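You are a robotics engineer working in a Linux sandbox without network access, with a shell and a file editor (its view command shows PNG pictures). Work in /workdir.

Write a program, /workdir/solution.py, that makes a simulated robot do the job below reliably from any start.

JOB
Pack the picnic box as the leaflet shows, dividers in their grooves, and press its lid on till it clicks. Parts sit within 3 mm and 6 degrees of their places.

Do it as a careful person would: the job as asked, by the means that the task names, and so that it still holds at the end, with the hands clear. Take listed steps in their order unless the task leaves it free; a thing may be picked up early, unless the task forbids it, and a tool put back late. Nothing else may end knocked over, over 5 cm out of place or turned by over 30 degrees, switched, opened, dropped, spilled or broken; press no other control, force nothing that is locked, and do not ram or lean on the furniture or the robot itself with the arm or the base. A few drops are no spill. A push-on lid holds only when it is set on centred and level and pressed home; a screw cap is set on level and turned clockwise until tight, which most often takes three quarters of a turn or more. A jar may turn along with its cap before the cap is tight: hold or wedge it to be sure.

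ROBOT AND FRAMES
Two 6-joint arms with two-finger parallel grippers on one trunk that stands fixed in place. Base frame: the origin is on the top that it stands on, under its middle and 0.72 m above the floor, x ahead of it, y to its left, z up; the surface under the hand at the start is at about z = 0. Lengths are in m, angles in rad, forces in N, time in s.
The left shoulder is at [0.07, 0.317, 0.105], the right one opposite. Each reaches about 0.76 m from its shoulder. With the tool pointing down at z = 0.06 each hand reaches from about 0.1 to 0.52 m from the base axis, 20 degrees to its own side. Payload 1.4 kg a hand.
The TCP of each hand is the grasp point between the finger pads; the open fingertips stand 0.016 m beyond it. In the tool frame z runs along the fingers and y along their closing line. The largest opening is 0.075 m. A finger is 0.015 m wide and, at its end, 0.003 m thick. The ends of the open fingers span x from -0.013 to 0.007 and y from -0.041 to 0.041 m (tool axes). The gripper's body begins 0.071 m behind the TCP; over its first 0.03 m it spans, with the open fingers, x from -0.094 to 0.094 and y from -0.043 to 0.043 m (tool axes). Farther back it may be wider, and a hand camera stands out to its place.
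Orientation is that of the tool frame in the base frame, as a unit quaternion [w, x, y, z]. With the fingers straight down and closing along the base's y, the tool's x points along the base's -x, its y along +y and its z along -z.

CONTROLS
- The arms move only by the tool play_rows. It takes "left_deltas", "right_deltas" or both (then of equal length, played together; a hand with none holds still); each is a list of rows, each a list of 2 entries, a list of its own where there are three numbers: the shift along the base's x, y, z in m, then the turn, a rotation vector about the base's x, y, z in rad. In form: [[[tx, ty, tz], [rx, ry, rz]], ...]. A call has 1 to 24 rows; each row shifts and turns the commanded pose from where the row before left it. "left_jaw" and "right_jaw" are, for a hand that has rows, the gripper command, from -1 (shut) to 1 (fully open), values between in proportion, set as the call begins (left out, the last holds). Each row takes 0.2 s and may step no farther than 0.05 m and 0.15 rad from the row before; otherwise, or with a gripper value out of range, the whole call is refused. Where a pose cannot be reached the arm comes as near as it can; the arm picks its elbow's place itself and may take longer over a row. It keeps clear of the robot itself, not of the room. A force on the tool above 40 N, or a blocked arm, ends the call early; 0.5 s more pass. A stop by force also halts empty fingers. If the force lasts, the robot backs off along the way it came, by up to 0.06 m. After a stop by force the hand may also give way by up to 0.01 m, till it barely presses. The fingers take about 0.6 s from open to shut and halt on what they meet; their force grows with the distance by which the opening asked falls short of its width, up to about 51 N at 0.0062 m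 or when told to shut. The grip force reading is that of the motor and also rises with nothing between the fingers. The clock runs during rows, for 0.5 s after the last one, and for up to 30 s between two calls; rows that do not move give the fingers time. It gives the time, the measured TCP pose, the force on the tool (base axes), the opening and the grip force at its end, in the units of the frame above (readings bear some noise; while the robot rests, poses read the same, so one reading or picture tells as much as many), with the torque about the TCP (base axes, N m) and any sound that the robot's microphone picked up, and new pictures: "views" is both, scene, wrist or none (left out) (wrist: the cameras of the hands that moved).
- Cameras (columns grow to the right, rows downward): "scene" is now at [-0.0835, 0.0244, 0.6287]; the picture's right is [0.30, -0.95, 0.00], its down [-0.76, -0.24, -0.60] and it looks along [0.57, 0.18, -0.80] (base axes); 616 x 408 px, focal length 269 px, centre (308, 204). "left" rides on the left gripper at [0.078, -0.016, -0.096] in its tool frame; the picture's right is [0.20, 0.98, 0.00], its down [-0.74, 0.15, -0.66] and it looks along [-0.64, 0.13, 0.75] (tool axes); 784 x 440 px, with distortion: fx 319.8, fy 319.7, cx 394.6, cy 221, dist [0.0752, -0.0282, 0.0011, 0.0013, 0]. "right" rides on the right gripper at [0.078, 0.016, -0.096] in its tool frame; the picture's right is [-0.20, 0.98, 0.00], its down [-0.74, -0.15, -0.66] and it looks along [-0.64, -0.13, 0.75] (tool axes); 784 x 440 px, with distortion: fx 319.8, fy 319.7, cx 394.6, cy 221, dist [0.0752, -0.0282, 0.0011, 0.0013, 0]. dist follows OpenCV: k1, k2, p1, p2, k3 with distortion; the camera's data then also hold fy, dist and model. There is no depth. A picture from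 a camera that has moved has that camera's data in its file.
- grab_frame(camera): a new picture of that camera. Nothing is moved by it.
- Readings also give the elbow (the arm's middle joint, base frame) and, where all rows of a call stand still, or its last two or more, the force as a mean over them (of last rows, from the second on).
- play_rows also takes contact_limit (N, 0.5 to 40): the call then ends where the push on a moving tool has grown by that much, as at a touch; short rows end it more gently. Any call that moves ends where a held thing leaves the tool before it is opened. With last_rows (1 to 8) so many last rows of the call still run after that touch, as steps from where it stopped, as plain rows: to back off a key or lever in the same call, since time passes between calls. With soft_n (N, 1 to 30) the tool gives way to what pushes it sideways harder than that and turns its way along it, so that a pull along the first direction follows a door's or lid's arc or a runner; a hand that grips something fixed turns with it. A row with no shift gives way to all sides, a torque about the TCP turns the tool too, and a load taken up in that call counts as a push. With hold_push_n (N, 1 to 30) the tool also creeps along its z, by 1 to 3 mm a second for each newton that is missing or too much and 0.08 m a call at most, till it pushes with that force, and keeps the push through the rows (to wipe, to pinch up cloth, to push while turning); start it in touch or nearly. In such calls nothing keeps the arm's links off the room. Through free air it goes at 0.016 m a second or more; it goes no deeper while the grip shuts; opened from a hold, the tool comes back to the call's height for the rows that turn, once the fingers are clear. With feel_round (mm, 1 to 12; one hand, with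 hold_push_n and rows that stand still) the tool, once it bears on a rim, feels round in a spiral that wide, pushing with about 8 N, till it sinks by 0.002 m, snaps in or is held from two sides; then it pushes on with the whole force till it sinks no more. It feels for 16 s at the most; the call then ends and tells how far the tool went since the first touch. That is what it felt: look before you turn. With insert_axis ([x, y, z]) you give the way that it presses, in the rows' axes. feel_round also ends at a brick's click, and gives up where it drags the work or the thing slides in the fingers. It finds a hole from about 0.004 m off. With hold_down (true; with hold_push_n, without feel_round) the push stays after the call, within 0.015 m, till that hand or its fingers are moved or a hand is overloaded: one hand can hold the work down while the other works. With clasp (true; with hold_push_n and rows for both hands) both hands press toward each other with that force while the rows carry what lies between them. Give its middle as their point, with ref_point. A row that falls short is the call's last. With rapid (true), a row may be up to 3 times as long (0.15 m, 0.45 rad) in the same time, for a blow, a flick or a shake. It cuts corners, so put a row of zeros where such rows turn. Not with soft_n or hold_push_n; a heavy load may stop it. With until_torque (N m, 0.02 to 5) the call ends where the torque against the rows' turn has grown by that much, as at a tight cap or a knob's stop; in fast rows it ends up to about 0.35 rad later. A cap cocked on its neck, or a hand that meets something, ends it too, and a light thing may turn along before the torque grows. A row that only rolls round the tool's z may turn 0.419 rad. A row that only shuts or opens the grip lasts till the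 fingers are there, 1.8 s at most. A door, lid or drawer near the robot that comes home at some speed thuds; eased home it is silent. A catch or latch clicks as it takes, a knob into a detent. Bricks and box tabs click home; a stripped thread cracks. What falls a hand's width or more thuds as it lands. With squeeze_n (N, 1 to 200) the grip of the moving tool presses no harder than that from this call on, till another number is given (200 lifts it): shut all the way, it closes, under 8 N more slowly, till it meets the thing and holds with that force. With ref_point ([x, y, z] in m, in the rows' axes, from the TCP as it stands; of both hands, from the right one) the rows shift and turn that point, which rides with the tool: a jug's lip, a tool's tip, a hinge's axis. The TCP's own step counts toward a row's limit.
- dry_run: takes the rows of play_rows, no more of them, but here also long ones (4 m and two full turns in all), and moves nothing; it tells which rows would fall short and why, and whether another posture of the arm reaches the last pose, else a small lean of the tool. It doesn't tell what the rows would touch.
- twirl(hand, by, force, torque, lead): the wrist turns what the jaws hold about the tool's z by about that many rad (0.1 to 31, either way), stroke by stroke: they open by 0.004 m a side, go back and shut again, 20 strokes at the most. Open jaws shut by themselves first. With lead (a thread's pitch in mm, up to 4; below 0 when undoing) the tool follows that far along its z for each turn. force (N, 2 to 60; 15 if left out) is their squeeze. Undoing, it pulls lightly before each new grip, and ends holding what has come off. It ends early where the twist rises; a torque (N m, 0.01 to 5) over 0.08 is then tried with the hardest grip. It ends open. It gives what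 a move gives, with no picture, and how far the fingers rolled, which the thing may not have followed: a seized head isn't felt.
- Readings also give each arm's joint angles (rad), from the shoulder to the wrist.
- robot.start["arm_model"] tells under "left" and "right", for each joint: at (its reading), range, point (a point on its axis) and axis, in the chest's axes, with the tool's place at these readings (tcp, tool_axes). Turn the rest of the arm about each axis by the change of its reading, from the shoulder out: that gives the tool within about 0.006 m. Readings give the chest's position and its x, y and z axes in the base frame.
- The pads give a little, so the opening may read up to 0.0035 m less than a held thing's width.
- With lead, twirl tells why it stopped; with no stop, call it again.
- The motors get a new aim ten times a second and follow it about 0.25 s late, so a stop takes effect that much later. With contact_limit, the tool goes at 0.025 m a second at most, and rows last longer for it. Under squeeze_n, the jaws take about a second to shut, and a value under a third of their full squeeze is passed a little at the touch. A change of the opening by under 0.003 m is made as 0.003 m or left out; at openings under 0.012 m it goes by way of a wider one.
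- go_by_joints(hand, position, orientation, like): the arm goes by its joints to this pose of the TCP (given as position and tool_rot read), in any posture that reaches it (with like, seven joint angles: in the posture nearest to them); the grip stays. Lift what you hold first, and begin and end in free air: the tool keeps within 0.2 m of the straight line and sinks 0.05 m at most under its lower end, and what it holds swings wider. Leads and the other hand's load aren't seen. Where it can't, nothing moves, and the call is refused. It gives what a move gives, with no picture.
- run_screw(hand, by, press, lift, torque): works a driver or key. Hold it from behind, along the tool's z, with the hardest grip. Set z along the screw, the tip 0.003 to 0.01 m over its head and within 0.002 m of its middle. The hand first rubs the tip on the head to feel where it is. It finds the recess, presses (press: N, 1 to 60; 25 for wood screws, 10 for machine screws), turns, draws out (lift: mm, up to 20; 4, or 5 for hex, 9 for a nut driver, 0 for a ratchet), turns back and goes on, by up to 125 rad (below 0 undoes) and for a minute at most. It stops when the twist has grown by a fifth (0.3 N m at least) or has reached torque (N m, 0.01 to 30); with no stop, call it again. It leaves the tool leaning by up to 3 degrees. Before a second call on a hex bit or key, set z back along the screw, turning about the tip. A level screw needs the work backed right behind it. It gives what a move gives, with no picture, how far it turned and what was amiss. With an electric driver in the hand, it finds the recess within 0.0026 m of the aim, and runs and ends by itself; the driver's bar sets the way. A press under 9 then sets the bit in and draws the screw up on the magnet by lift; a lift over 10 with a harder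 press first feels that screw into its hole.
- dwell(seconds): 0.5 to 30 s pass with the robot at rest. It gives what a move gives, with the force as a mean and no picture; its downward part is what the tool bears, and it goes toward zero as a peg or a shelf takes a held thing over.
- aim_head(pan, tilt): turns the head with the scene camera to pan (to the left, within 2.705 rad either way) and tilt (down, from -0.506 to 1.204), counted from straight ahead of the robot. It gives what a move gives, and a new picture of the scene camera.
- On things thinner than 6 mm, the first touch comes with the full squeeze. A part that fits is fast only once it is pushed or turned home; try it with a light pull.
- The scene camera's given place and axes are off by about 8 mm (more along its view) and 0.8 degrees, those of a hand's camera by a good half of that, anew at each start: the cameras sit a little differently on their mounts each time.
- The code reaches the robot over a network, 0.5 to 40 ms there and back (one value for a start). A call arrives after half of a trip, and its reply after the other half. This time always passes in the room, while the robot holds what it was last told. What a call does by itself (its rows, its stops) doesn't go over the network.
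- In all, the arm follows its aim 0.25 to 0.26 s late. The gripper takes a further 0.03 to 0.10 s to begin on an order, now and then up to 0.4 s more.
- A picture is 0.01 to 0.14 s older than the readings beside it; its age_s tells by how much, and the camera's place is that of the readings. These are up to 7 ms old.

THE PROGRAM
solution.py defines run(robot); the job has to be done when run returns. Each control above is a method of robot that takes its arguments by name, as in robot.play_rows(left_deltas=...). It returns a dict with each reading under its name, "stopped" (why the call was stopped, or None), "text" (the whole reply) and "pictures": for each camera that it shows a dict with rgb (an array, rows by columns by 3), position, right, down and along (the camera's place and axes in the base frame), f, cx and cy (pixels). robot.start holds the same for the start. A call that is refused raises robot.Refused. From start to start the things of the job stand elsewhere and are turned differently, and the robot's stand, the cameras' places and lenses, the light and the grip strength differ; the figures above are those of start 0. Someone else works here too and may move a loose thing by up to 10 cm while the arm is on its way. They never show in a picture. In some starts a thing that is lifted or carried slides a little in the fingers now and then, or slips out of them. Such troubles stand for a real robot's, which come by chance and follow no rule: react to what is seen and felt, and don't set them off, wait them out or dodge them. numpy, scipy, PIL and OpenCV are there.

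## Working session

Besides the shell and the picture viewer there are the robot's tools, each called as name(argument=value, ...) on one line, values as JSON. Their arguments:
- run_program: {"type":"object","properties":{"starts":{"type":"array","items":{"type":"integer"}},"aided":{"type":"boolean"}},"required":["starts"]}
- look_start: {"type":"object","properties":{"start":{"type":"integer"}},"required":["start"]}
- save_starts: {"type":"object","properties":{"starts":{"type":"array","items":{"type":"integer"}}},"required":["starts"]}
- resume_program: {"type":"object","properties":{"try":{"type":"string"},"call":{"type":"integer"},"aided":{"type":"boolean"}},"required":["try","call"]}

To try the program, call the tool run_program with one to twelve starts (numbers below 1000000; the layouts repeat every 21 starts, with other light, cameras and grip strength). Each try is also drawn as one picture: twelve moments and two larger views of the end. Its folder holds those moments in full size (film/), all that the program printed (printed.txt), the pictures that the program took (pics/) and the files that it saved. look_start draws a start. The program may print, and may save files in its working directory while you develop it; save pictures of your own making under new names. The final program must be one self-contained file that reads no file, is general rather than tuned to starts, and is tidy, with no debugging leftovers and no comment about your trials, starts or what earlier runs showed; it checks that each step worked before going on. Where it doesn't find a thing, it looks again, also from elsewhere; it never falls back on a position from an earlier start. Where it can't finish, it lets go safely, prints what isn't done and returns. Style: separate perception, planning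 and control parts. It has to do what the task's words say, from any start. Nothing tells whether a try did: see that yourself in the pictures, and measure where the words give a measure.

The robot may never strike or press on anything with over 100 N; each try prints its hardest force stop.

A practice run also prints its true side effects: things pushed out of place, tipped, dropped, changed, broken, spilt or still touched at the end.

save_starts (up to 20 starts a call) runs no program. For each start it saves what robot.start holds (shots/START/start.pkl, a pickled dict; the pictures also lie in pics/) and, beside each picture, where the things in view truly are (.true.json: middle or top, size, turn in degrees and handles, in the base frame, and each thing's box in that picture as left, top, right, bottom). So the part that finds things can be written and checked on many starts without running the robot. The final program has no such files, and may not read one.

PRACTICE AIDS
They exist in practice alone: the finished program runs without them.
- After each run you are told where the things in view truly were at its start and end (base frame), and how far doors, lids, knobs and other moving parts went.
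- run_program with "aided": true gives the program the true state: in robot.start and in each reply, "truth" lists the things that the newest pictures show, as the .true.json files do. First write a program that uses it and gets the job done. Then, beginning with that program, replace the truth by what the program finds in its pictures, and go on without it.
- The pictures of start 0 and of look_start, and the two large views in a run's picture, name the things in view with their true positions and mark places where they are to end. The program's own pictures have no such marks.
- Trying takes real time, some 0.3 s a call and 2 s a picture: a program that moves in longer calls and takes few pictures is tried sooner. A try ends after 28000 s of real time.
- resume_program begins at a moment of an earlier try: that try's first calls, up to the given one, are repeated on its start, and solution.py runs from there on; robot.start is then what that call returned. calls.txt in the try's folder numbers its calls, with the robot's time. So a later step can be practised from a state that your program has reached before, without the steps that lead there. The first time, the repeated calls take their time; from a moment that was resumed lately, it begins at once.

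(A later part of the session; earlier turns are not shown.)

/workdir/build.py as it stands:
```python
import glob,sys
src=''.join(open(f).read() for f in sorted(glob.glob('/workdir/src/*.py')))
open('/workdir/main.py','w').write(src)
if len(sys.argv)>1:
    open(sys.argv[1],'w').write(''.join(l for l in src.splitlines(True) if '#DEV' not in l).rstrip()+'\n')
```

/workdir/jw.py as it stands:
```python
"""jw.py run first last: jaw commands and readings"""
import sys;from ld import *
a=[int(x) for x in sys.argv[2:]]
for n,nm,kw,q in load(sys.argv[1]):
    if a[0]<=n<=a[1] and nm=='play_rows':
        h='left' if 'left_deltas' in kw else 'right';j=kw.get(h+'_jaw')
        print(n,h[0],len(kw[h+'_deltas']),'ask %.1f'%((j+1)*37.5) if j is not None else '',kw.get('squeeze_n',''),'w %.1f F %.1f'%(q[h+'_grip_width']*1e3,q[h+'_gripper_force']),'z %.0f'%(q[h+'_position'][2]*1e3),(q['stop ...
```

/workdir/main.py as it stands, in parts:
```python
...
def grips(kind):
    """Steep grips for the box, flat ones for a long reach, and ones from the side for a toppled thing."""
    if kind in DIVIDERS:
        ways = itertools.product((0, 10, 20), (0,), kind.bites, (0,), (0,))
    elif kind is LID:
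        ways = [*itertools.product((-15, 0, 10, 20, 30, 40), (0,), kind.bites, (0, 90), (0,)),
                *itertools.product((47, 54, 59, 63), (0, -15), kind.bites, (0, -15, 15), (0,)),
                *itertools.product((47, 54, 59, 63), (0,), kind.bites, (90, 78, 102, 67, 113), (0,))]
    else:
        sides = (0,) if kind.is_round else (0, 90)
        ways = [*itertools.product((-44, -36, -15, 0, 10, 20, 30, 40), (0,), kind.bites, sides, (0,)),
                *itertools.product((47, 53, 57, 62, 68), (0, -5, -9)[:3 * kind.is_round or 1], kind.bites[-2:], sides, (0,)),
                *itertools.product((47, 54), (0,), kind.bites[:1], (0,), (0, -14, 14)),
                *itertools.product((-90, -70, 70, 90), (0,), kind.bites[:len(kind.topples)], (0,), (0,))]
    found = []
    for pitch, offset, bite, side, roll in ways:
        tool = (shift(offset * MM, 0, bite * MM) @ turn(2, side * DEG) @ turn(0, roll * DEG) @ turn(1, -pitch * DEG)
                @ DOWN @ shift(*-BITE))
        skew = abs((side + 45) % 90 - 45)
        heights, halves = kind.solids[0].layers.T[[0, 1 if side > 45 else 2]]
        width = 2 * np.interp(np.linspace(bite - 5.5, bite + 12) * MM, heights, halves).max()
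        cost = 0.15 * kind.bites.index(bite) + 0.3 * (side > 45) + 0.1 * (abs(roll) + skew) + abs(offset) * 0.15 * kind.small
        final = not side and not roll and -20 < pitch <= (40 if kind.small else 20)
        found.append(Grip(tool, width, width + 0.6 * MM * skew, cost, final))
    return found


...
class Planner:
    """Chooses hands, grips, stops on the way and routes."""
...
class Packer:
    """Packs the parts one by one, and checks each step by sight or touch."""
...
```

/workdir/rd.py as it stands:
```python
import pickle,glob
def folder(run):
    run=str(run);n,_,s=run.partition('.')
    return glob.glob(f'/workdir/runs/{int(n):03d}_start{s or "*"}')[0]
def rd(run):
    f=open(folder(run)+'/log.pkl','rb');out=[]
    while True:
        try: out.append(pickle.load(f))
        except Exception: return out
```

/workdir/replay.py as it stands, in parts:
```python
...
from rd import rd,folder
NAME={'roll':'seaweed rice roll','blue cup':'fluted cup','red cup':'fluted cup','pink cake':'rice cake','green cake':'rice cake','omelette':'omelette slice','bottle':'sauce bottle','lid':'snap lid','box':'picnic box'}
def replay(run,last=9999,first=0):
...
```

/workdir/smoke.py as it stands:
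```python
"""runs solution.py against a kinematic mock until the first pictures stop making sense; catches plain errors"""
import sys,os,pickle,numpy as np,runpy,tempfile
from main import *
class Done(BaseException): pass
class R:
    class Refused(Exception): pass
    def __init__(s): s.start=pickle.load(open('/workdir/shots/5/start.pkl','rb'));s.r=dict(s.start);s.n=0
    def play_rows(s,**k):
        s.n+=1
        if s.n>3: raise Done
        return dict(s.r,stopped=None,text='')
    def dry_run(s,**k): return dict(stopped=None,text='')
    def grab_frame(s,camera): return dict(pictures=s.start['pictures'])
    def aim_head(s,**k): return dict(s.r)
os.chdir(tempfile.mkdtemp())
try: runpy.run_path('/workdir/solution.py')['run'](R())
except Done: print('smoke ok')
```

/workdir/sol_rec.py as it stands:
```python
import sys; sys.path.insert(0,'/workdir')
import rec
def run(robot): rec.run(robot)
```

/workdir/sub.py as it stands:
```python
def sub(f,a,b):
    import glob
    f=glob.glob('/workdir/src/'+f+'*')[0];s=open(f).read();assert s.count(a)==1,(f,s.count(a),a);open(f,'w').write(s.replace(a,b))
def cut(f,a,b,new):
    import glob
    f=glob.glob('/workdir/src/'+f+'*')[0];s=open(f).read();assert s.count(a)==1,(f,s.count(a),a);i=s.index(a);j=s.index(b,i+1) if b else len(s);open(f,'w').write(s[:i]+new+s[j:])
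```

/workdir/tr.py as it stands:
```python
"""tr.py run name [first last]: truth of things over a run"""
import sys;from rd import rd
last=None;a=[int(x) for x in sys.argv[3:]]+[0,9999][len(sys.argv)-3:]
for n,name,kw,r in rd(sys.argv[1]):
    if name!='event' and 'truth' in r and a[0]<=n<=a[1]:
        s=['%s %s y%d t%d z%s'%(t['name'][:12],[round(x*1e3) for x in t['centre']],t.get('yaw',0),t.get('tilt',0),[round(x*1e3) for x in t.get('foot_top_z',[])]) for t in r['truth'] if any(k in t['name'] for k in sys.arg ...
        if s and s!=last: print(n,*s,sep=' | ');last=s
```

```bash
cd /workdir && python3 replay.py 31.0 196 213 | cut -c1-170; python3 tr.py 31.0 "seaweed rice roll" 200 214 | cut -c1-250 | sed 's/seaweed rice//g'; python3 jw.py 31.0 196 213; awk '$1>=196 && $1<=213' runs/031_start0/dev.txt | sed 's/^ *\([0-9]*\) *[0-9.]* *[0-9]* */\1 /' | grep -v "look\|travel" | cut -c1-140
```

```text
200 l H err(-1.5 1.8 0.0) true(63.6 42.4 80.0) t2/0 fin89 box98 LD87 SD87 rol81 ome100
202 l H err(-1.8 0.8 1.1) true(65.8 41.7 53.0) t2/2 fin88 box99 LD81 SD88 WIDE rol89 ome100
204 l H err(-1.5 1.2 1.1) true(62.9 41.7 53.0) t1/1 fin88 box98 LD92 SD91 rol96 ome100
206 l H err(-1.9 1.1 0.3) true(65.8 41.7 54.0) t0/1 fin90 box100 LD82 SD94 rol91 ome98
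208 l H err(0.7 -0.1 1.4) true(62.9 46.0 21.0) t1/1 fin87 box93 LD75 SD91 rol83 WIDE ome100
210 l H err(0.6 -0.2 1.2) true(61.5 46.0 20.0) t0/0 fin89 box91 LD71 SD94 rol78 ome100
213 l B err(-1.1 1.0 0.3) true(61.5 46.0 19.0) t0/0 fin96 box97 LD95 SD85 rol100 ome100
200 |  [377, 160, 86] y-104 t0 z[71, 101] |  [407, 188, 25] y56 t0 z[10, 40] |  [436, 219, 25] y-91 t0 z[10, 40] |  [467, 250, 25] y84 t0 z[10, 40]
201 |  [375, 159, 59] y-104 t2 z[44, 75] |  [407, 188, 25] y56 t0 z[10, 40] |  [436, 219, 25] y-91 t0 z[10, 40] |  [467, 250, 25] y84 t0 z[10, 40]
203 |  [377, 161, 59] y-103 t1 z[44, 75] |  [407, 188, 25] y56 t0 z[10, 40] |  [436, 219, 25] y-91 t0 z[10, 40] |  [467, 250, 25] y84 t0 z[10, 40]
205 |  [375, 159, 60] y-103 t1 z[44, 75] |  [407, 188, 25] y56 t0 z[10, 40] |  [436, 219, 25] y-91 t0 z[10, 40] |  [467, 250, 25] y84 t0 z[10, 40]
207 |  [380, 158, 27] y-103 t1 z[12, 42] |  [407, 188, 25] y56 t0 z[10, 40] |  [436, 219, 25] y-91 t0 z[10, 40] |  [467, 250, 25] y84 t0 z[10, 40]
209 |  [381, 159, 26] y-103 t0 z[11, 41] |  [407, 189, 25] y56 t0 z[10, 40] |  [436, 219, 25] y-91 t0 z[10, 40] |  [467, 250, 25] y84 t0 z[10, 40]
211 |  [381, 158, 25] y-103 t0 z[10, 40] |  [408, 190, 25] y56 t0 z[10, 40] |  [436, 219, 25] y-91 t0 z[10, 40] |  [467, 250, 25] y84 t0 z[10, 40]
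212 |  [381, 159, 25] y-103 t0 z[10, 40] |  [408, 190, 25] y56 t0 z[10, 40] |  [436, 219, 25] y-91 t0 z[10, 40] |  [467, 250, 25] y84 t0 z[10, 40]
196 l 1 ask 33.9 200 w 33.7 F 1.7 z 41  263.1
197 l 8   w 33.7 F 1.0 z 103  265.2
199 l 20   w 33.7 F 0.6 z 101  269.9
201 l 7   w 33.7 F 1.6 z 74  272.1
203 l 5   w 33.7 F 1.4 z 74  274.1
205 l 5   w 33.7 F 0.6 z 75  276.0
207 l 8   w 33.7 F 1.0 z 42  278.5
209 l 5   w 33.7 F 1.1 z 40  280.7
211 l 2 ask 38.2  w 38.4 F 0.0 z 41  282.4
212 l 5   w 38.6 F 0.1 z 82  284.0
197 slide [ 0.2 -1.  -0.1  0.7  0.1 -1.8] [-2.1 -1.5 -1.5]
198 bring room 0.9767285658476704
201 slide [-0.6  0.8 -1.2 -0.8  3.8 -4.3] [ 0.1 -1.2  0.5]
202 miss [ 1.8 -0.1  0.7  4.5 38.7  6.5]
203 slide [ 0.3  0.1 -0.2  3.9  3.5 -0.7] [-0.5  1.  -1.5]
204 miss [-0.9 -1.4  0.3 -1.9 -5.1 -2.2]
205 slide [-0.7  0.  -0.1  0.1  2.8 -4.9] [ 0.8  0.3 -0.7]
206 miss [ 0.9  0.1  0.1 -1.6 -2.9  6.3]
207 slide [  2.9  -1.1   2.   -2.  -12.7  -0.3] [ 0.5 -0.2  1.7]
208 miss [-1.   2.1 -2.8  3.6 12.8  4.9]
209 slide [ 2.1 -1.4  1.3 -2.9 -8.5 -0.3] [0.3 0.5 1.7]
210 miss [-2.1  1.  -1.6  2.4 10.2  1.2]
212 slide [ 1.6 -1.2 -0.4  4.3 -0.7 -0.5] [-0.1 -0.6 -1.4]
213 DONE roll 1.44 [-2.5  3.5  0.3 -0.1  0.3  0. ]
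213 ===  roll
```

```bash
cd /workdir && python3 - <<'EOF'
from sub import *
sub('e','pitch <= (40 if kind.small else 20)','pitch <= (30 if kind.small else 20)')
EOF
python3 build.py && cat sol_rec.py > solution.py && timeout 500 python3 smoke.py 2>&1 | tail -3
```

```text
smoke ok
```

run_program(starts=[20,19,15,18,4,8], aided=true)

```text
start 20: the program ran to its end; ended at 701 s after 537 calls; force stops 0; side effects: none; picture: runs/033_start20/film.png
truly, at the start (base frame, m): seaweed rice roll middle [0.735, 0.595, 0.015], turned 48.0 degrees; long divider middle [0.297, 0.021, 0.026], turned -135.0 degrees; short divider middle [0.269, 0.049, 0.026], turned -135.0 degrees; sauce bottle middle [0.189, 0.032, 0.026], turned -52.0 degrees; seaweed rice roll middle [0.544, 0.55, 0.021], turned 136.0 degrees; seaweed rice roll middle [0.495, 0.583, 0.019], turned -26.0 degrees; seaweed rice roll middle [0.33, 0.548, 0.015], turned -58.0 degrees; fluted cup middle [0.36, 0.405, 0.017], turned 73.0 degrees; rice cake middle [0.132, 0.191, 0.022], turned -74.0 degrees; fluted cup middle [0.24, 0.415, 0.011], turned -109.0 degrees; rice cake middle [0.259, 0.192, 0.022], turned 34.0 degrees; omelette slice middle [0.116, 0.013, 0.015], turned -155.0 degrees; omelette slice middle [0.339, -0.041, 0.015], turned -25.0 degrees; snap lid middle [0.654, 0.463, 0.031], turned -135.0 degrees; flags drawer middle [0.437, -0.414, 0.042], slid to 0.0 (shut 0.0, open 0.22); candles drawer middle [0.437, -0.414, -0.098], slid to 0.0 (shut 0.0, open 0.22)
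truly, at the end (base frame, m): seaweed rice roll middle [0.379, 0.162, 0.025], turned 174.0 degrees; long divider middle [0.406, 0.224, 0.027], turned -135.0 degrees; short divider middle [0.364, 0.244, 0.027], turned 135.0 degrees; sauce bottle middle [0.319, 0.2, 0.03], turned 54.0 degrees; seaweed rice roll middle [0.438, 0.221, 0.025], turned -97.0 degrees; seaweed rice roll middle [0.467, 0.252, 0.025], turned -127.0 degrees; seaweed rice roll middle [0.408, 0.192, 0.025], turned 72.0 degrees; fluted cup middle [0.421, 0.301, 0.021], turned -7.0 degrees; rice cake middle [0.42, 0.299, 0.029], turned 39.0 degrees; fluted cup middle [0.384, 0.266, 0.021], turned -70.0 degrees; rice cake middle [0.385, 0.266, 0.029], turned -80.0 degrees; omelette slice middle [0.353, 0.231, 0.025], turned 45.0 degrees; omelette slice middle [0.337, 0.217, 0.025], turned 45.0 degrees; snap lid middle [0.393, 0.237, 0.051], turned -135.0 degrees; picnic box middle [0.393, 0.237, 0.019], turned -135.0 degrees; picnic lunch kit board middle [0.438, 0.297, 0.009], turned -135.0 degrees
truly, parts that move: flags drawer slides from 0 (shut) to 220 (open) mm: 0 at the start, 0 to 0 on the way, 0 at the end; candles drawer slides from 0 (shut) to 220 (open) mm: 0 at the start, 0 to 0 on the way, 0 at the end
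Setback with the roll: it was something else
Setback with the roll: something lies on the spot
The box is packed and its lid has clicked home.

start 19: the program ran to its end; ended at 250 s after 211 calls; force stops 0; side effects: none; picture: runs/033_start19/film.png
truly, at the start (base frame, m): seaweed rice roll middle [0.656, 0.658, 0.019], turned 125.0 degrees; long divider middle [0.297, 0.021, 0.026], turned -135.0 degrees; short divider middle [0.269, 0.049, 0.026], turned -135.0 degrees; sauce bottle middle [0.177, 0.042, 0.026], turned -38.0 degrees; seaweed rice roll middle [0.452, 0.65, 0.015], turned -83.0 degrees; seaweed rice roll middle [0.526, 0.544, 0.021], turned 51.0 degrees; seaweed rice roll middle [0.315, 0.432, 0.015], turned 137.0 degrees; fluted cup middle [0.236, 0.512, 0.011], turned 53.0 degrees; rice cake middle [0.242, 0.385, 0.016], turned -122.0 degrees; fluted cup middle [0.137, 0.248, 0.011], turned 60.0 degrees; rice cake middle [0.161, 0.346, 0.016], turned 174.0 degrees; omelette slice middle [0.338, -0.008, 0.021], turned 112.0 degrees; omelette slice middle [0.262, 0.132, 0.021], turned 22.0 degrees; snap lid middle [0.741, 0.49, 0.03], turned 142.0 degrees; flags drawer middle [0.437, -0.414, 0.042], slid to 0.0 (shut 0.0, open 0.22); candles drawer middle [0.437, -0.414, -0.098], slid to 0.0 (shut 0.0, open 0.22)
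truly, at the end (base frame, m): seaweed rice roll middle [0.656, 0.658, 0.019], turned 124.0 degrees; long divider middle [0.405, 0.223, 0.027], turned 45.0 degrees; short divider middle [0.363, 0.243, 0.027], turned 135.0 degrees; sauce bottle middle [0.177, 0.042, 0.026], turned -38.0 degrees; seaweed rice roll middle [0.406, 0.191, 0.025], turned -140.0 degrees; seaweed rice roll middle [0.437, 0.22, 0.025], turned 9.0 degrees; seaweed rice roll middle [0.466, 0.25, 0.025], turned 66.0 degrees; fluted cup middle [0.236, 0.512, 0.011], turned 53.0 degrees; rice cake middle [0.242, 0.385, 0.016], turned -122.0 degrees; fluted cup middle [0.137, 0.248, 0.011], turned 60.0 degrees; omelette slice middle [0.338, -0.008, 0.021], turned 112.0 degrees; omelette slice middle [0.262, 0.132, 0.021], turned 22.0 degrees; snap lid middle [0.741, 0.49, 0.03], turned 142.0 degrees; cupcake middle [0.532, -0.409, 0.192]; flags drawer middle [0.437, -0.414, 0.042], slid to 0.0 (shut 0.0, open 0.22); teal class t-shirt middle [0.804, 0.729, 0.032], its own corners (two of the hem, then the upper outer ends) [[0.745, 0.782, 0.001], [0.802, 0.737, 0.001], [0.769, 0.625, 0.001], [0.82, 0.822, 0.001]], the middle of its top edge [0.848, 0.654, 0.005], 21% lying open
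truly, parts that move: flags drawer slides from 0 (shut) to 220 (open) mm: 0 at the start, 0 to 0 on the way, 0 at the end; candles drawer slides from 0 (shut) to 220 (open) mm: 0 at the start, 0 to 0 on the way, 0 at the end
Setback with the roll: no grip reaches it
Setback with the roll: no grip reaches it
Setback with the roll: no grip reaches it
Setback with the roll: no grip reaches it
Setback with the roll: no grip reaches it
Setback with the roll: no grip reaches it
Setback with the roll: no grip reaches it
Setback with the roll: no grip reaches it
Setback with the roll: no grip reaches it
ABORT

start 15: the program ran to its end; ended at 704 s after 519 calls; force stops 0; side effects: none; picture: runs/033_start15/film.png
truly, at the start (base frame, m): seaweed rice roll middle [0.662, 0.654, 0.019], turned 165.0 degrees; long divider middle [0.297, 0.021, 0.026], turned -135.0 degrees; short divider middle [0.269, 0.049, 0.026], turned -135.0 degrees; sauce bottle middle [0.198, 0.023, 0.026], turned -51.0 degrees; seaweed rice roll middle [0.524, 0.62, 0.015], turned 72.0 degrees; seaweed rice roll middle [0.541, 0.534, 0.021], turned -135.0 degrees; seaweed rice roll middle [0.405, 0.485, 0.02], turned -154.0 degrees; fluted cup middle [0.361, 0.43, 0.017], turned -67.0 degrees; rice cake middle [0.126, 0.091, 0.022], turned -48.0 degrees; fluted cup middle [0.097, 0.172, 0.017], turned 29.0 degrees; rice cake middle [0.143, 0.336, 0.016], turned 100.0 degrees; omelette slice middle [0.247, 0.156, 0.021], turned -135.0 degrees; omelette slice middle [0.227, 0.097, 0.021], turned 147.0 degrees; snap lid middle [0.654, 0.463, 0.031], turned -135.0 degrees; flags drawer middle [0.437, -0.414, 0.042], slid to 0.0 (shut 0.0, open 0.22); candles drawer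 middle [0.437, -0.414, -0.098], slid to 0.0 (shut 0.0, open 0.22)
truly, at the end (base frame, m): seaweed rice roll middle [0.378, 0.163, 0.025], turned -100.0 degrees; long divider middle [0.406, 0.224, 0.027], turned 45.0 degrees; short divider middle [0.364, 0.244, 0.027], turned 135.0 degrees; sauce bottle middle [0.32, 0.2, 0.03], turned 44.0 degrees; seaweed rice roll middle [0.407, 0.193, 0.025], turned 2.0 degrees; seaweed rice roll middle [0.438, 0.222, 0.025], turned -175.0 degrees; seaweed rice roll middle [0.467, 0.252, 0.025], turned 50.0 degrees; fluted cup middle [0.42, 0.301, 0.021], turned -24.0 degrees; rice cake middle [0.421, 0.301, 0.029], turned -115.0 degrees; fluted cup middle [0.385, 0.265, 0.021], turned -122.0 degrees; rice cake middle [0.385, 0.266, 0.029], turned 152.0 degrees; omelette slice middle [0.354, 0.233, 0.025], turned -133.0 degrees; omelette slice middle [0.337, 0.217, 0.025], turned -135.0 degrees; snap lid middle [0.393, 0.238, 0.051], turned -135.0 degrees; picnic box middle [0.393, 0.238, 0.019], turned -135.0 degrees; picnic lunch kit board middle [0.438, 0.297, 0.009], turned -135.0 degrees
truly, parts that move: flags drawer slides from 0 (shut) to 220 (open) mm: 0 at the start, 0 to 0 on the way, 0 at the end; candles drawer slides from 0 (shut) to 220 (open) mm: 0 at the start, 0 to 0 on the way, 0 at the end
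Setback with the omelette: stopped in row 8 (left hand): the held thing left the tool; the commanded pose is now the measured one
Setback with the omelette: stopped in row 5 (left hand): the held thing left the tool; the commanded pose is now the measured one
Setback with the omelette: stopped in row 1 (left hand): the held thing left the tool; the commanded pose is now the measured one
The box is packed and its lid has clicked home.

start 18: the program ran to its end; ended at 730 s after 574 calls; force stops 0; side effects: none; picture: runs/033_start18/film.png
truly, at the start (base frame, m): seaweed rice roll middle [0.67, 0.65, 0.018], turned -149.0 degrees; long divider middle [0.297, 0.021, 0.026], turned -135.0 degrees; short divider middle [0.269, 0.049, 0.026], turned -135.0 degrees; sauce bottle middle [0.163, 0.071, 0.026], turned -135.0 degrees; seaweed rice roll middle [0.438, 0.725, 0.015], turned 77.0 degrees; seaweed rice roll middle [0.559, 0.53, 0.021], turned -16.0 degrees; seaweed rice roll middle [0.356, 0.593, 0.015], turned 151.0 degrees; fluted cup middle [0.389, 0.434, 0.017], turned -118.0 degrees; rice cake middle [0.129, 0.163, 0.022], turned 137.0 degrees; fluted cup middle [0.248, 0.378, 0.011], turned 148.0 degrees; rice cake middle [0.192, 0.443, 0.016], turned -87.0 degrees; omelette slice middle [0.108, 0.022, 0.015], turned 80.0 degrees; omelette slice middle [0.257, 0.104, 0.021], turned -3.0 degrees; snap lid middle [0.654, 0.463, 0.031], turned -135.0 degrees; flags drawer middle [0.437, -0.414, 0.042], slid to 0.0 (shut 0.0, open 0.22); cupcake middle [0.532, -0.409, 0.192]
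truly, at the end (base frame, m): seaweed rice roll middle [0.409, 0.194, 0.025], turned 124.0 degrees; long divider middle [0.407, 0.225, 0.027], turned -135.0 degrees; short divider middle [0.365, 0.245, 0.027], turned 135.0 degrees; sauce bottle middle [0.32, 0.201, 0.03], turned -18.0 degrees; seaweed rice roll middle [0.378, 0.164, 0.025], turned 9.0 degrees; seaweed rice roll middle [0.439, 0.222, 0.025], turned -5.0 degrees; seaweed rice roll middle [0.469, 0.253, 0.025], turned 60.0 degrees; fluted cup middle [0.423, 0.301, 0.021], turned -110.0 degrees; rice cake middle [0.422, 0.301, 0.029], turned 50.0 degrees; fluted cup middle [0.386, 0.265, 0.021], turned -152.0 degrees; rice cake middle [0.386, 0.266, 0.029], turned -24.0 degrees; omelette slice middle [0.338, 0.217, 0.025], turned -136.0 degrees; omelette slice middle [0.354, 0.232, 0.025], turned -134.0 degrees; snap lid middle [0.394, 0.239, 0.051], turned -135.0 degrees; picnic box middle [0.394, 0.239, 0.019], turned -135.0 degrees; picnic lunch kit board middle [0.438, 0.297, 0.009], turned -135.0 degrees
truly, parts that move: flags drawer slides from 0 (shut) to 220 (open) mm: 0 at the start, 0 to 0 on the way, 0 at the end; candles drawer slides from 0 (shut) to 220 (open) mm: 0 at the start, 0 to 0 on the way, 0 at the end
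Setback with the roll: the hand does not get where it should
Setback with the pink cake: the pink cake is not where it was
The box is packed and its lid has clicked home.

start 4: the program ran to its end; ended at 786 s after 583 calls; force stops 0; side effects: none; picture: runs/033_start4/film.png
truly, at the start (base frame, m): seaweed rice roll middle [0.471, 0.632, 0.015], turned 173.0 degrees; long divider middle [0.297, 0.021, 0.026], turned -135.0 degrees; short divider middle [0.269, 0.049, 0.026], turned -135.0 degrees; sauce bottle middle [0.145, -0.015, 0.01], turned 130.0 degrees; seaweed rice roll middle [0.612, 0.682, 0.021], turned 57.0 degrees; seaweed rice roll middle [0.541, 0.534, 0.021], turned -135.0 degrees; seaweed rice roll middle [0.266, 0.481, 0.015], turned -107.0 degrees; fluted cup middle [0.358, 0.423, 0.017], turned -167.0 degrees; rice cake middle [0.165, 0.349, 0.016], turned 100.0 degrees; fluted cup middle [0.243, 0.391, 0.011], turned 67.0 degrees; rice cake middle [0.103, 0.161, 0.022], turned 174.0 degrees; omelette slice middle [0.26, 0.168, 0.021], turned -27.0 degrees; omelette slice middle [0.328, -0.032, 0.02], turned -142.0 degrees; snap lid middle [0.704, 0.487, 0.031], turned 144.0 degrees; flags drawer middle [0.437, -0.414, 0.042], slid to 0.0 (shut 0.0, open 0.22); candles drawer middle [0.437, -0.414, -0.098], slid to 0.0 (shut 0.0, open 0.22)
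truly, at the end (base frame, m): seaweed rice roll middle [0.439, 0.223, 0.025], turned -69.0 degrees; long divider middle [0.407, 0.225, 0.027], turned -135.0 degrees; short divider middle [0.366, 0.244, 0.027], turned 135.0 degrees; sauce bottle middle [0.321, 0.202, 0.03], turned -131.0 degrees; seaweed rice roll middle [0.38, 0.164, 0.025], turned 150.0 degrees; seaweed rice roll middle [0.41, 0.193, 0.025], turned -5.0 degrees; seaweed rice roll middle [0.469, 0.254, 0.025], turned -150.0 degrees; fluted cup middle [0.423, 0.302, 0.021], turned -52.0 degrees; rice cake middle [0.422, 0.3, 0.029], turned -88.0 degrees; fluted cup middle [0.386, 0.265, 0.021], turned 155.0 degrees; rice cake middle [0.388, 0.266, 0.029], turned -56.0 degrees; omelette slice middle [0.355, 0.233, 0.024], turned -135.0 degrees; omelette slice middle [0.339, 0.219, 0.025], turned 45.0 degrees; snap lid middle [0.394, 0.239, 0.051], turned 45.0 degrees; picnic box middle [0.394, 0.239, 0.019], turned -135.0 degrees; picnic lunch kit board middle [0.438, 0.297, 0.009], turned -135.0 degrees
truly, parts that move: flags drawer slides from 0 (shut) to 220 (open) mm: 0 at the start, 0 to 0 on the way, 0 at the end; candles drawer slides from 0 (shut) to 220 (open) mm: 0 at the start, 0 to 0 on the way, 0 at the end
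Setback with the omelette: stopped in row 11 (right hand): the held thing left the tool; the commanded pose is now the measured one
Setback with the omelette: stopped in row 11 (right hand): the held thing left the tool; the commanded pose is now the measured one
The box is packed and its lid has clicked home.

start 8: the program ran to its end; ended at 662 s after 512 calls; force stops 0; side effects: none; picture: runs/033_start8/film.png
truly, at the start (base frame, m): seaweed rice roll middle [0.644, 0.65, 0.021], turned 40.0 degrees; long divider middle [0.297, 0.021, 0.026], turned -135.0 degrees; short divider middle [0.269, 0.049, 0.026], turned -135.0 degrees; sauce bottle middle [0.176, 0.052, 0.026], turned 93.0 degrees; seaweed rice roll middle [0.604, 0.694, 0.018], turned -53.0 degrees; seaweed rice roll middle [0.436, 0.649, 0.015], turned 46.0 degrees; seaweed rice roll middle [0.426, 0.442, 0.021], turned 161.0 degrees; fluted cup middle [0.341, 0.409, 0.017], turned -72.0 degrees; fluted cup middle [0.253, 0.308, 0.017], turned 43.0 degrees; rice cake middle [0.086, 0.097, 0.022], turned -142.0 degrees; omelette slice middle [0.36, 0.023, 0.021], turned 52.0 degrees; omelette slice middle [0.31, -0.054, 0.019], turned -68.0 degrees; snap lid middle [0.721, 0.489, 0.031], turned 42.0 degrees; flags drawer middle [0.437, -0.414, 0.042], slid to 0.0 (shut 0.0, open 0.22); candles drawer middle [0.437, -0.414, -0.098], slid to 0.0 (shut 0.0, open 0.22); picnic lunch kit board middle [0.438, 0.297, 0.009], turned -135.0 degrees
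truly, at the end (base frame, m): seaweed rice roll middle [0.378, 0.161, 0.025], turned -27.0 degrees; long divider middle [0.405, 0.223, 0.027], turned -135.0 degrees; short divider middle [0.363, 0.243, 0.027], turned 135.0 degrees; sauce bottle middle [0.318, 0.198, 0.03], turned -151.0 degrees; seaweed rice roll middle [0.407, 0.191, 0.025], turned -142.0 degrees; seaweed rice roll middle [0.437, 0.221, 0.025], turned -13.0 degrees; seaweed rice roll middle [0.467, 0.251, 0.025], turned 90.0 degrees; fluted cup middle [0.419, 0.3, 0.021], turned 53.0 degrees; rice cake middle [0.419, 0.3, 0.029], turned 139.0 degrees; fluted cup middle [0.384, 0.264, 0.021], turned 86.0 degrees; rice cake middle [0.384, 0.264, 0.029], turned -163.0 degrees; omelette slice middle [0.336, 0.215, 0.025], turned -135.0 degrees; omelette slice middle [0.351, 0.231, 0.025], turned 46.0 degrees; snap lid middle [0.392, 0.237, 0.051], turned 45.0 degrees; picnic box middle [0.392, 0.237, 0.019], turned -135.0 degrees; picnic lunch kit board middle [0.438, 0.297, 0.009], turned -135.0 degrees
truly, parts that move: flags drawer slides from 0 (shut) to 220 (open) mm: 0 at the start, 0 to 0 on the way, 0 at the end; candles drawer slides from 0 (shut) to 220 (open) mm: 0 at the start, 0 to 0 on the way, 0 at the end
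Setback with the omelette: stopped in row 17 (left hand): the held thing left the tool; the commanded pose is now the measured one
Setback with the omelette: stopped in row 6 (left hand): the held thing left the tool; the commanded pose is now the measured one
Setback with the omelette: stopped in row 3 (left hand): the held thing left the tool; the commanded pose is now the measured one
The box is packed and its lid has clicked home.
```

```bash
cd /workdir && python3 fin.py 33; python3 lg.py 33
```

```text
15 LD(0.7 0.1) SD(0.3 -0.2) ro(0.8 -1.1) ro(0.5 -0.4) ro(0.9 -1.8) ro(0.6 -1.1) cu(0.4 -0.5) cu(-0.4 0.3) ca(-0.3 0.3 z14) ca(-1.1 -0.5 z14) om(-1.2 1.0 y2) om(0.2 0.3) bo(-1.0 0.3)
18 LD(0.7 0.1) SD(0.3 -0.2) ro(0.1 -0.4) ro(1.2 0.3) ro(0.2 -1.1) ro(1.3 -1.8) cu(-0.3 1.7) cu(0.3 1.0) ca(0.4 1.0 z14) ca(-0.4 0.3 z14) om(0.9 1.7) om(1.0 1.0) bo(-0.3 -0.5)
19 LD(-0.0 -0.6) SD(-0.4 -1.0) ro(0.8 -1.1) ro(0.5 -0.4) ro(0.9 -1.8)
20 LD(-0.0 -0.6) SD(-0.4 -1.0) ro(0.1 -1.8) ro(0.5 -0.4) ro(0.2 -1.1) ro(-0.1 -0.4) cu(-1.1 -0.5) cu(-1.1 -1.9) ca(1.1 0.3 z14) ca(-1.8 -1.2 z14) om(0.2 1.0) om(-0.5 -0.5) bo(-1.0 -1.2)
4 LD(0.7 0.1) SD(0.3 1.2) ro(-0.6 -1.1) ro(0.5 -0.4) ro(0.2 0.3) ro(-0.1 -0.4) cu(-1.1 1.0) cu(0.3 1.0) ca(1.1 1.7 z14) ca(-1.8 1.7 z14) om(-0.5 1.7) om(-1.2 0.3) bo(-1.7 -0.5)
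8 LD(0.7 0.1) SD(0.3 -0.2) ro(0.1 -0.4) ro(0.5 -0.4) ro(0.9 -0.4) ro(0.6 0.3) cu(0.4 -0.5) cu(-0.4 0.3) ca(0.4 -0.5 z14) ca(-0.4 0.3 z14) om(0.9 0.3) om(1.0 1.0) bo(0.4 0.3)
## 15 | 0 box  | 6 LD l10° h0.9 =0.69[0.5 2. 0. 0.2 -0.1 0.] | 60 SD l0° h-1. =0.30 | 105 roll l11° =0.21 | 131 roll l20° =0.18 | 156 roll l30° =0.47 | 183 roll l55°> =aside | 202 roll l0° =0.19 | 225 BC l9° =0.73[-1.8 -1.2 0.2 0.2 -0.4 -0.] | 247 BC ok0.66 | 250 RC l17°> =aside | 272 RC l10° =0.49 | 296 PC l1° =0.20 | 321 GC b l37°> =aside | 353 GC l1° =0.19 | 375 OM l14° !stopped in row 8 (left hand):  | 392 OM !stopped in row 5 (left hand):  | 402 OM !stopped in row 1 (left hand):  | 410 OM =0.43 | 426 OM l10° =0.23 | 447 BO l9° =0.21 | 467 box .23 .30 .43 .23 .61 .33 .52 .48 .32 .55 .52 .22 .26 | 473 lid l47°> =aside | 491 lid l20° =1.87[-5.5 0.6 1. -0.1 0.5 -0.]
## 18 | 0 box  | 6 LD l0° h-0.1 =0.36 | 56 SD l0° h-0.3 =0.15 | 105 roll l11° =0.24 | 131 roll l15° =0.41 | 158 roll l57°> !the hand does not get where it | 173 roll l56°> =aside | 195 roll l0° =0.23 | 216 roll l30° =0.47 | 267 BC l8° =0.96[-2.8 -0.6 0.2 0.1 -0.3 0.] | 289 BC l9° =0.53 | 319 RC l1° =0.32 | 341 PC l11°> !the PC is not where it was | 344 PC l2° =0.70[-2. -0.7 0. 0.3 -0.2 -0.] | 373 PC l0° =0.23 | 402 GC l3° =1.23[-3.5 -1.2 -0. -0. -0.4 -0.] | 423 GC l0° =0.28 | 450 OM l1° =0.34 | 477 OM l23° =0.17 | 500 BO l10° =0.32 | 520 box .23 .12 .58 .20 .40 .68 .40 .23 .39 .51 .37 .22 .20 | 526 lid l47°> =aside | 548 lid l20° =0.56
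## 19 | 0 box  | 6 LD l10° h1.9 =0.19 | 56 SD l0° h-0.6 =0.70[-0.2 2.1 0. 0. 0. 0.2] | 110 roll l10° =0.23 | 135 roll l20° =0.39 | 161 roll l20° =0.24 | 184 roll !no grip reaches it++++++++ | 211 roll
## 20 | 0 box  | 6 LD l0° h0.7 =0.25 | 56 SD l0° h-0.4 =0.16 | 109 roll !it was something else | 115 roll l19° =0.27 | 141 roll l15° =0.13 | 166 roll l54°> | 190 lid =aside | 199 roll l47°> !something lies on the spot | 218 roll =aside | 227 roll l1° =0.13 | 252 roll l0° =0.11 | 275 BC l0° =0.44 | 296 RC l1° =0.92[-2.6 0.8 0.2 -0. 0.8 -0.] | 318 RC l0° =0.75[-1.5 -1.7 0.1 0.1 0.9 -0.] | 348 RC ok0.75 | 348 PC l1° =0.21 | 377 GC l3° =0.54 | 404 OM l20° =0.24 | 432 OM l11° =0.27 | 457 BO l10° =0.10 | 479 box .16 .24 .50 .15 .14 .13 .72 .75 .14 .94 .26 .24 .23 | 485 lid l47°> =aside | 507 lid l20° =0.25
## 4 | 0 box  | 6 LD l0° h-0.1 =0.11 | 54 SD l0° h-0.9 =0.27 | 99 roll l10° =0.25 | 124 roll l15° =0.41 | 153 roll l15° l40°> =aside | 181 roll l0° =0.15 | 206 roll l47°> =aside | 231 roll l0° =0.19 | 254 BC l1° =0.17 | 280 RC l4° =0.25 | 300 PC l36°> =aside | 321 PC l0° =0.49 | 346 GC l1° =0.61[-1.7 0.5 0.1 -0.2 0.1 -0.] | 371 GC ok0.61 | 371 OM l16° =0.50 | 398 OM r32° !stopped in row 11 (right hand) | 418 OM !stopped in row 11 (right hand) | 427 OM =aside | 437 OM l9° =0.57 | 465 BO l1°> =aside | 485 BO l37°> b =aside | 505 BO l10° =0.39 | 525 box .13 .24 .47 .46 .10 .28 .28 .14 .59 .57 .45 .49 .37 | 531 lid l59°> =aside | 553 lid l20° =0.76[1.1 -0.1 2. -0.2 0.2 -0.1]
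## 8 | 0 box  | 6 LD l0° h1.9 =0.13 | 56 SD l0° h-0.5 =0.13 | 101 roll l10° =0.09 | 125 roll l20° =0.17 | 146 roll l53°> =aside | 170 roll l0° =0.02 | 191 roll l54°> =aside | 213 roll l0° =0.24 | 236 BC l1° =0.07 | 260 RC l0° =0.72[-2.1 0.1 0.1 0.5 -0.1 0.] | 287 PC l16° =0.22 | 352 GC l1° =0.13 | 375 OM l15° !stopped in row 17 (left hand): | 390 OM !stopped in row 6 (left hand):  | 401 OM !stopped in row 3 (left hand):  | 403 OM =0.20 | 415 OM l10° =0.14 | 438 BO l10° =0.17 | 458 box .18 .09 .16 .23 .17 .16 .15 .28 .30 .29 .26 .16 .14 | 464 lid l63°> =aside | 486 lid l20° =0.29
```

```bash
cd /workdir; ls; wc -l src/*.py; python3 lg.py 33.19 | tail -50
```

```text
__pycache__
a.py
b.py
ba0.py
build.py
col.py
crop.py
dev.py
e.py
e.txt
fin.py
fing.py
fit0.py
held.py
inh.py
jt.py
jw.py
lag.py
lag2.py
ld.py
lg.py
lg.sh
main.py
mont.py
pics
pk.py
probe.py
rd.py
rec.py
rect.py
rel.py
replay.py
runs
rv.py
shots
smoke.py
snap.py
sol_rec.py
solution.py
src
src_bak1
start0
sub.py
t_fing.py
t_fing2.py
t_log.py
t_plan.py
t_scene.py
tr.py
tune.py
v
viz.py
x_drag.py
zm.py
zoom.py
    91 src/a_geom.py
   257 src/b_parts.py
   269 src/c_image.py
   654 src/d_scene.py
   393 src/e_plan.py
   600 src/f_control.py
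  2264 total
## 19 | 0 box  | 6 LD l10° h1.9 =0.19 | 56 SD l0° h-0.6 =0.70[-0.2 2.1 0. 0. 0. 0.2] | 110 roll l10° =0.23 | 135 roll l20° =0.39 | 161 roll l20° =0.24 | 184 roll !no grip reaches it++++++++ | 211 roll
```

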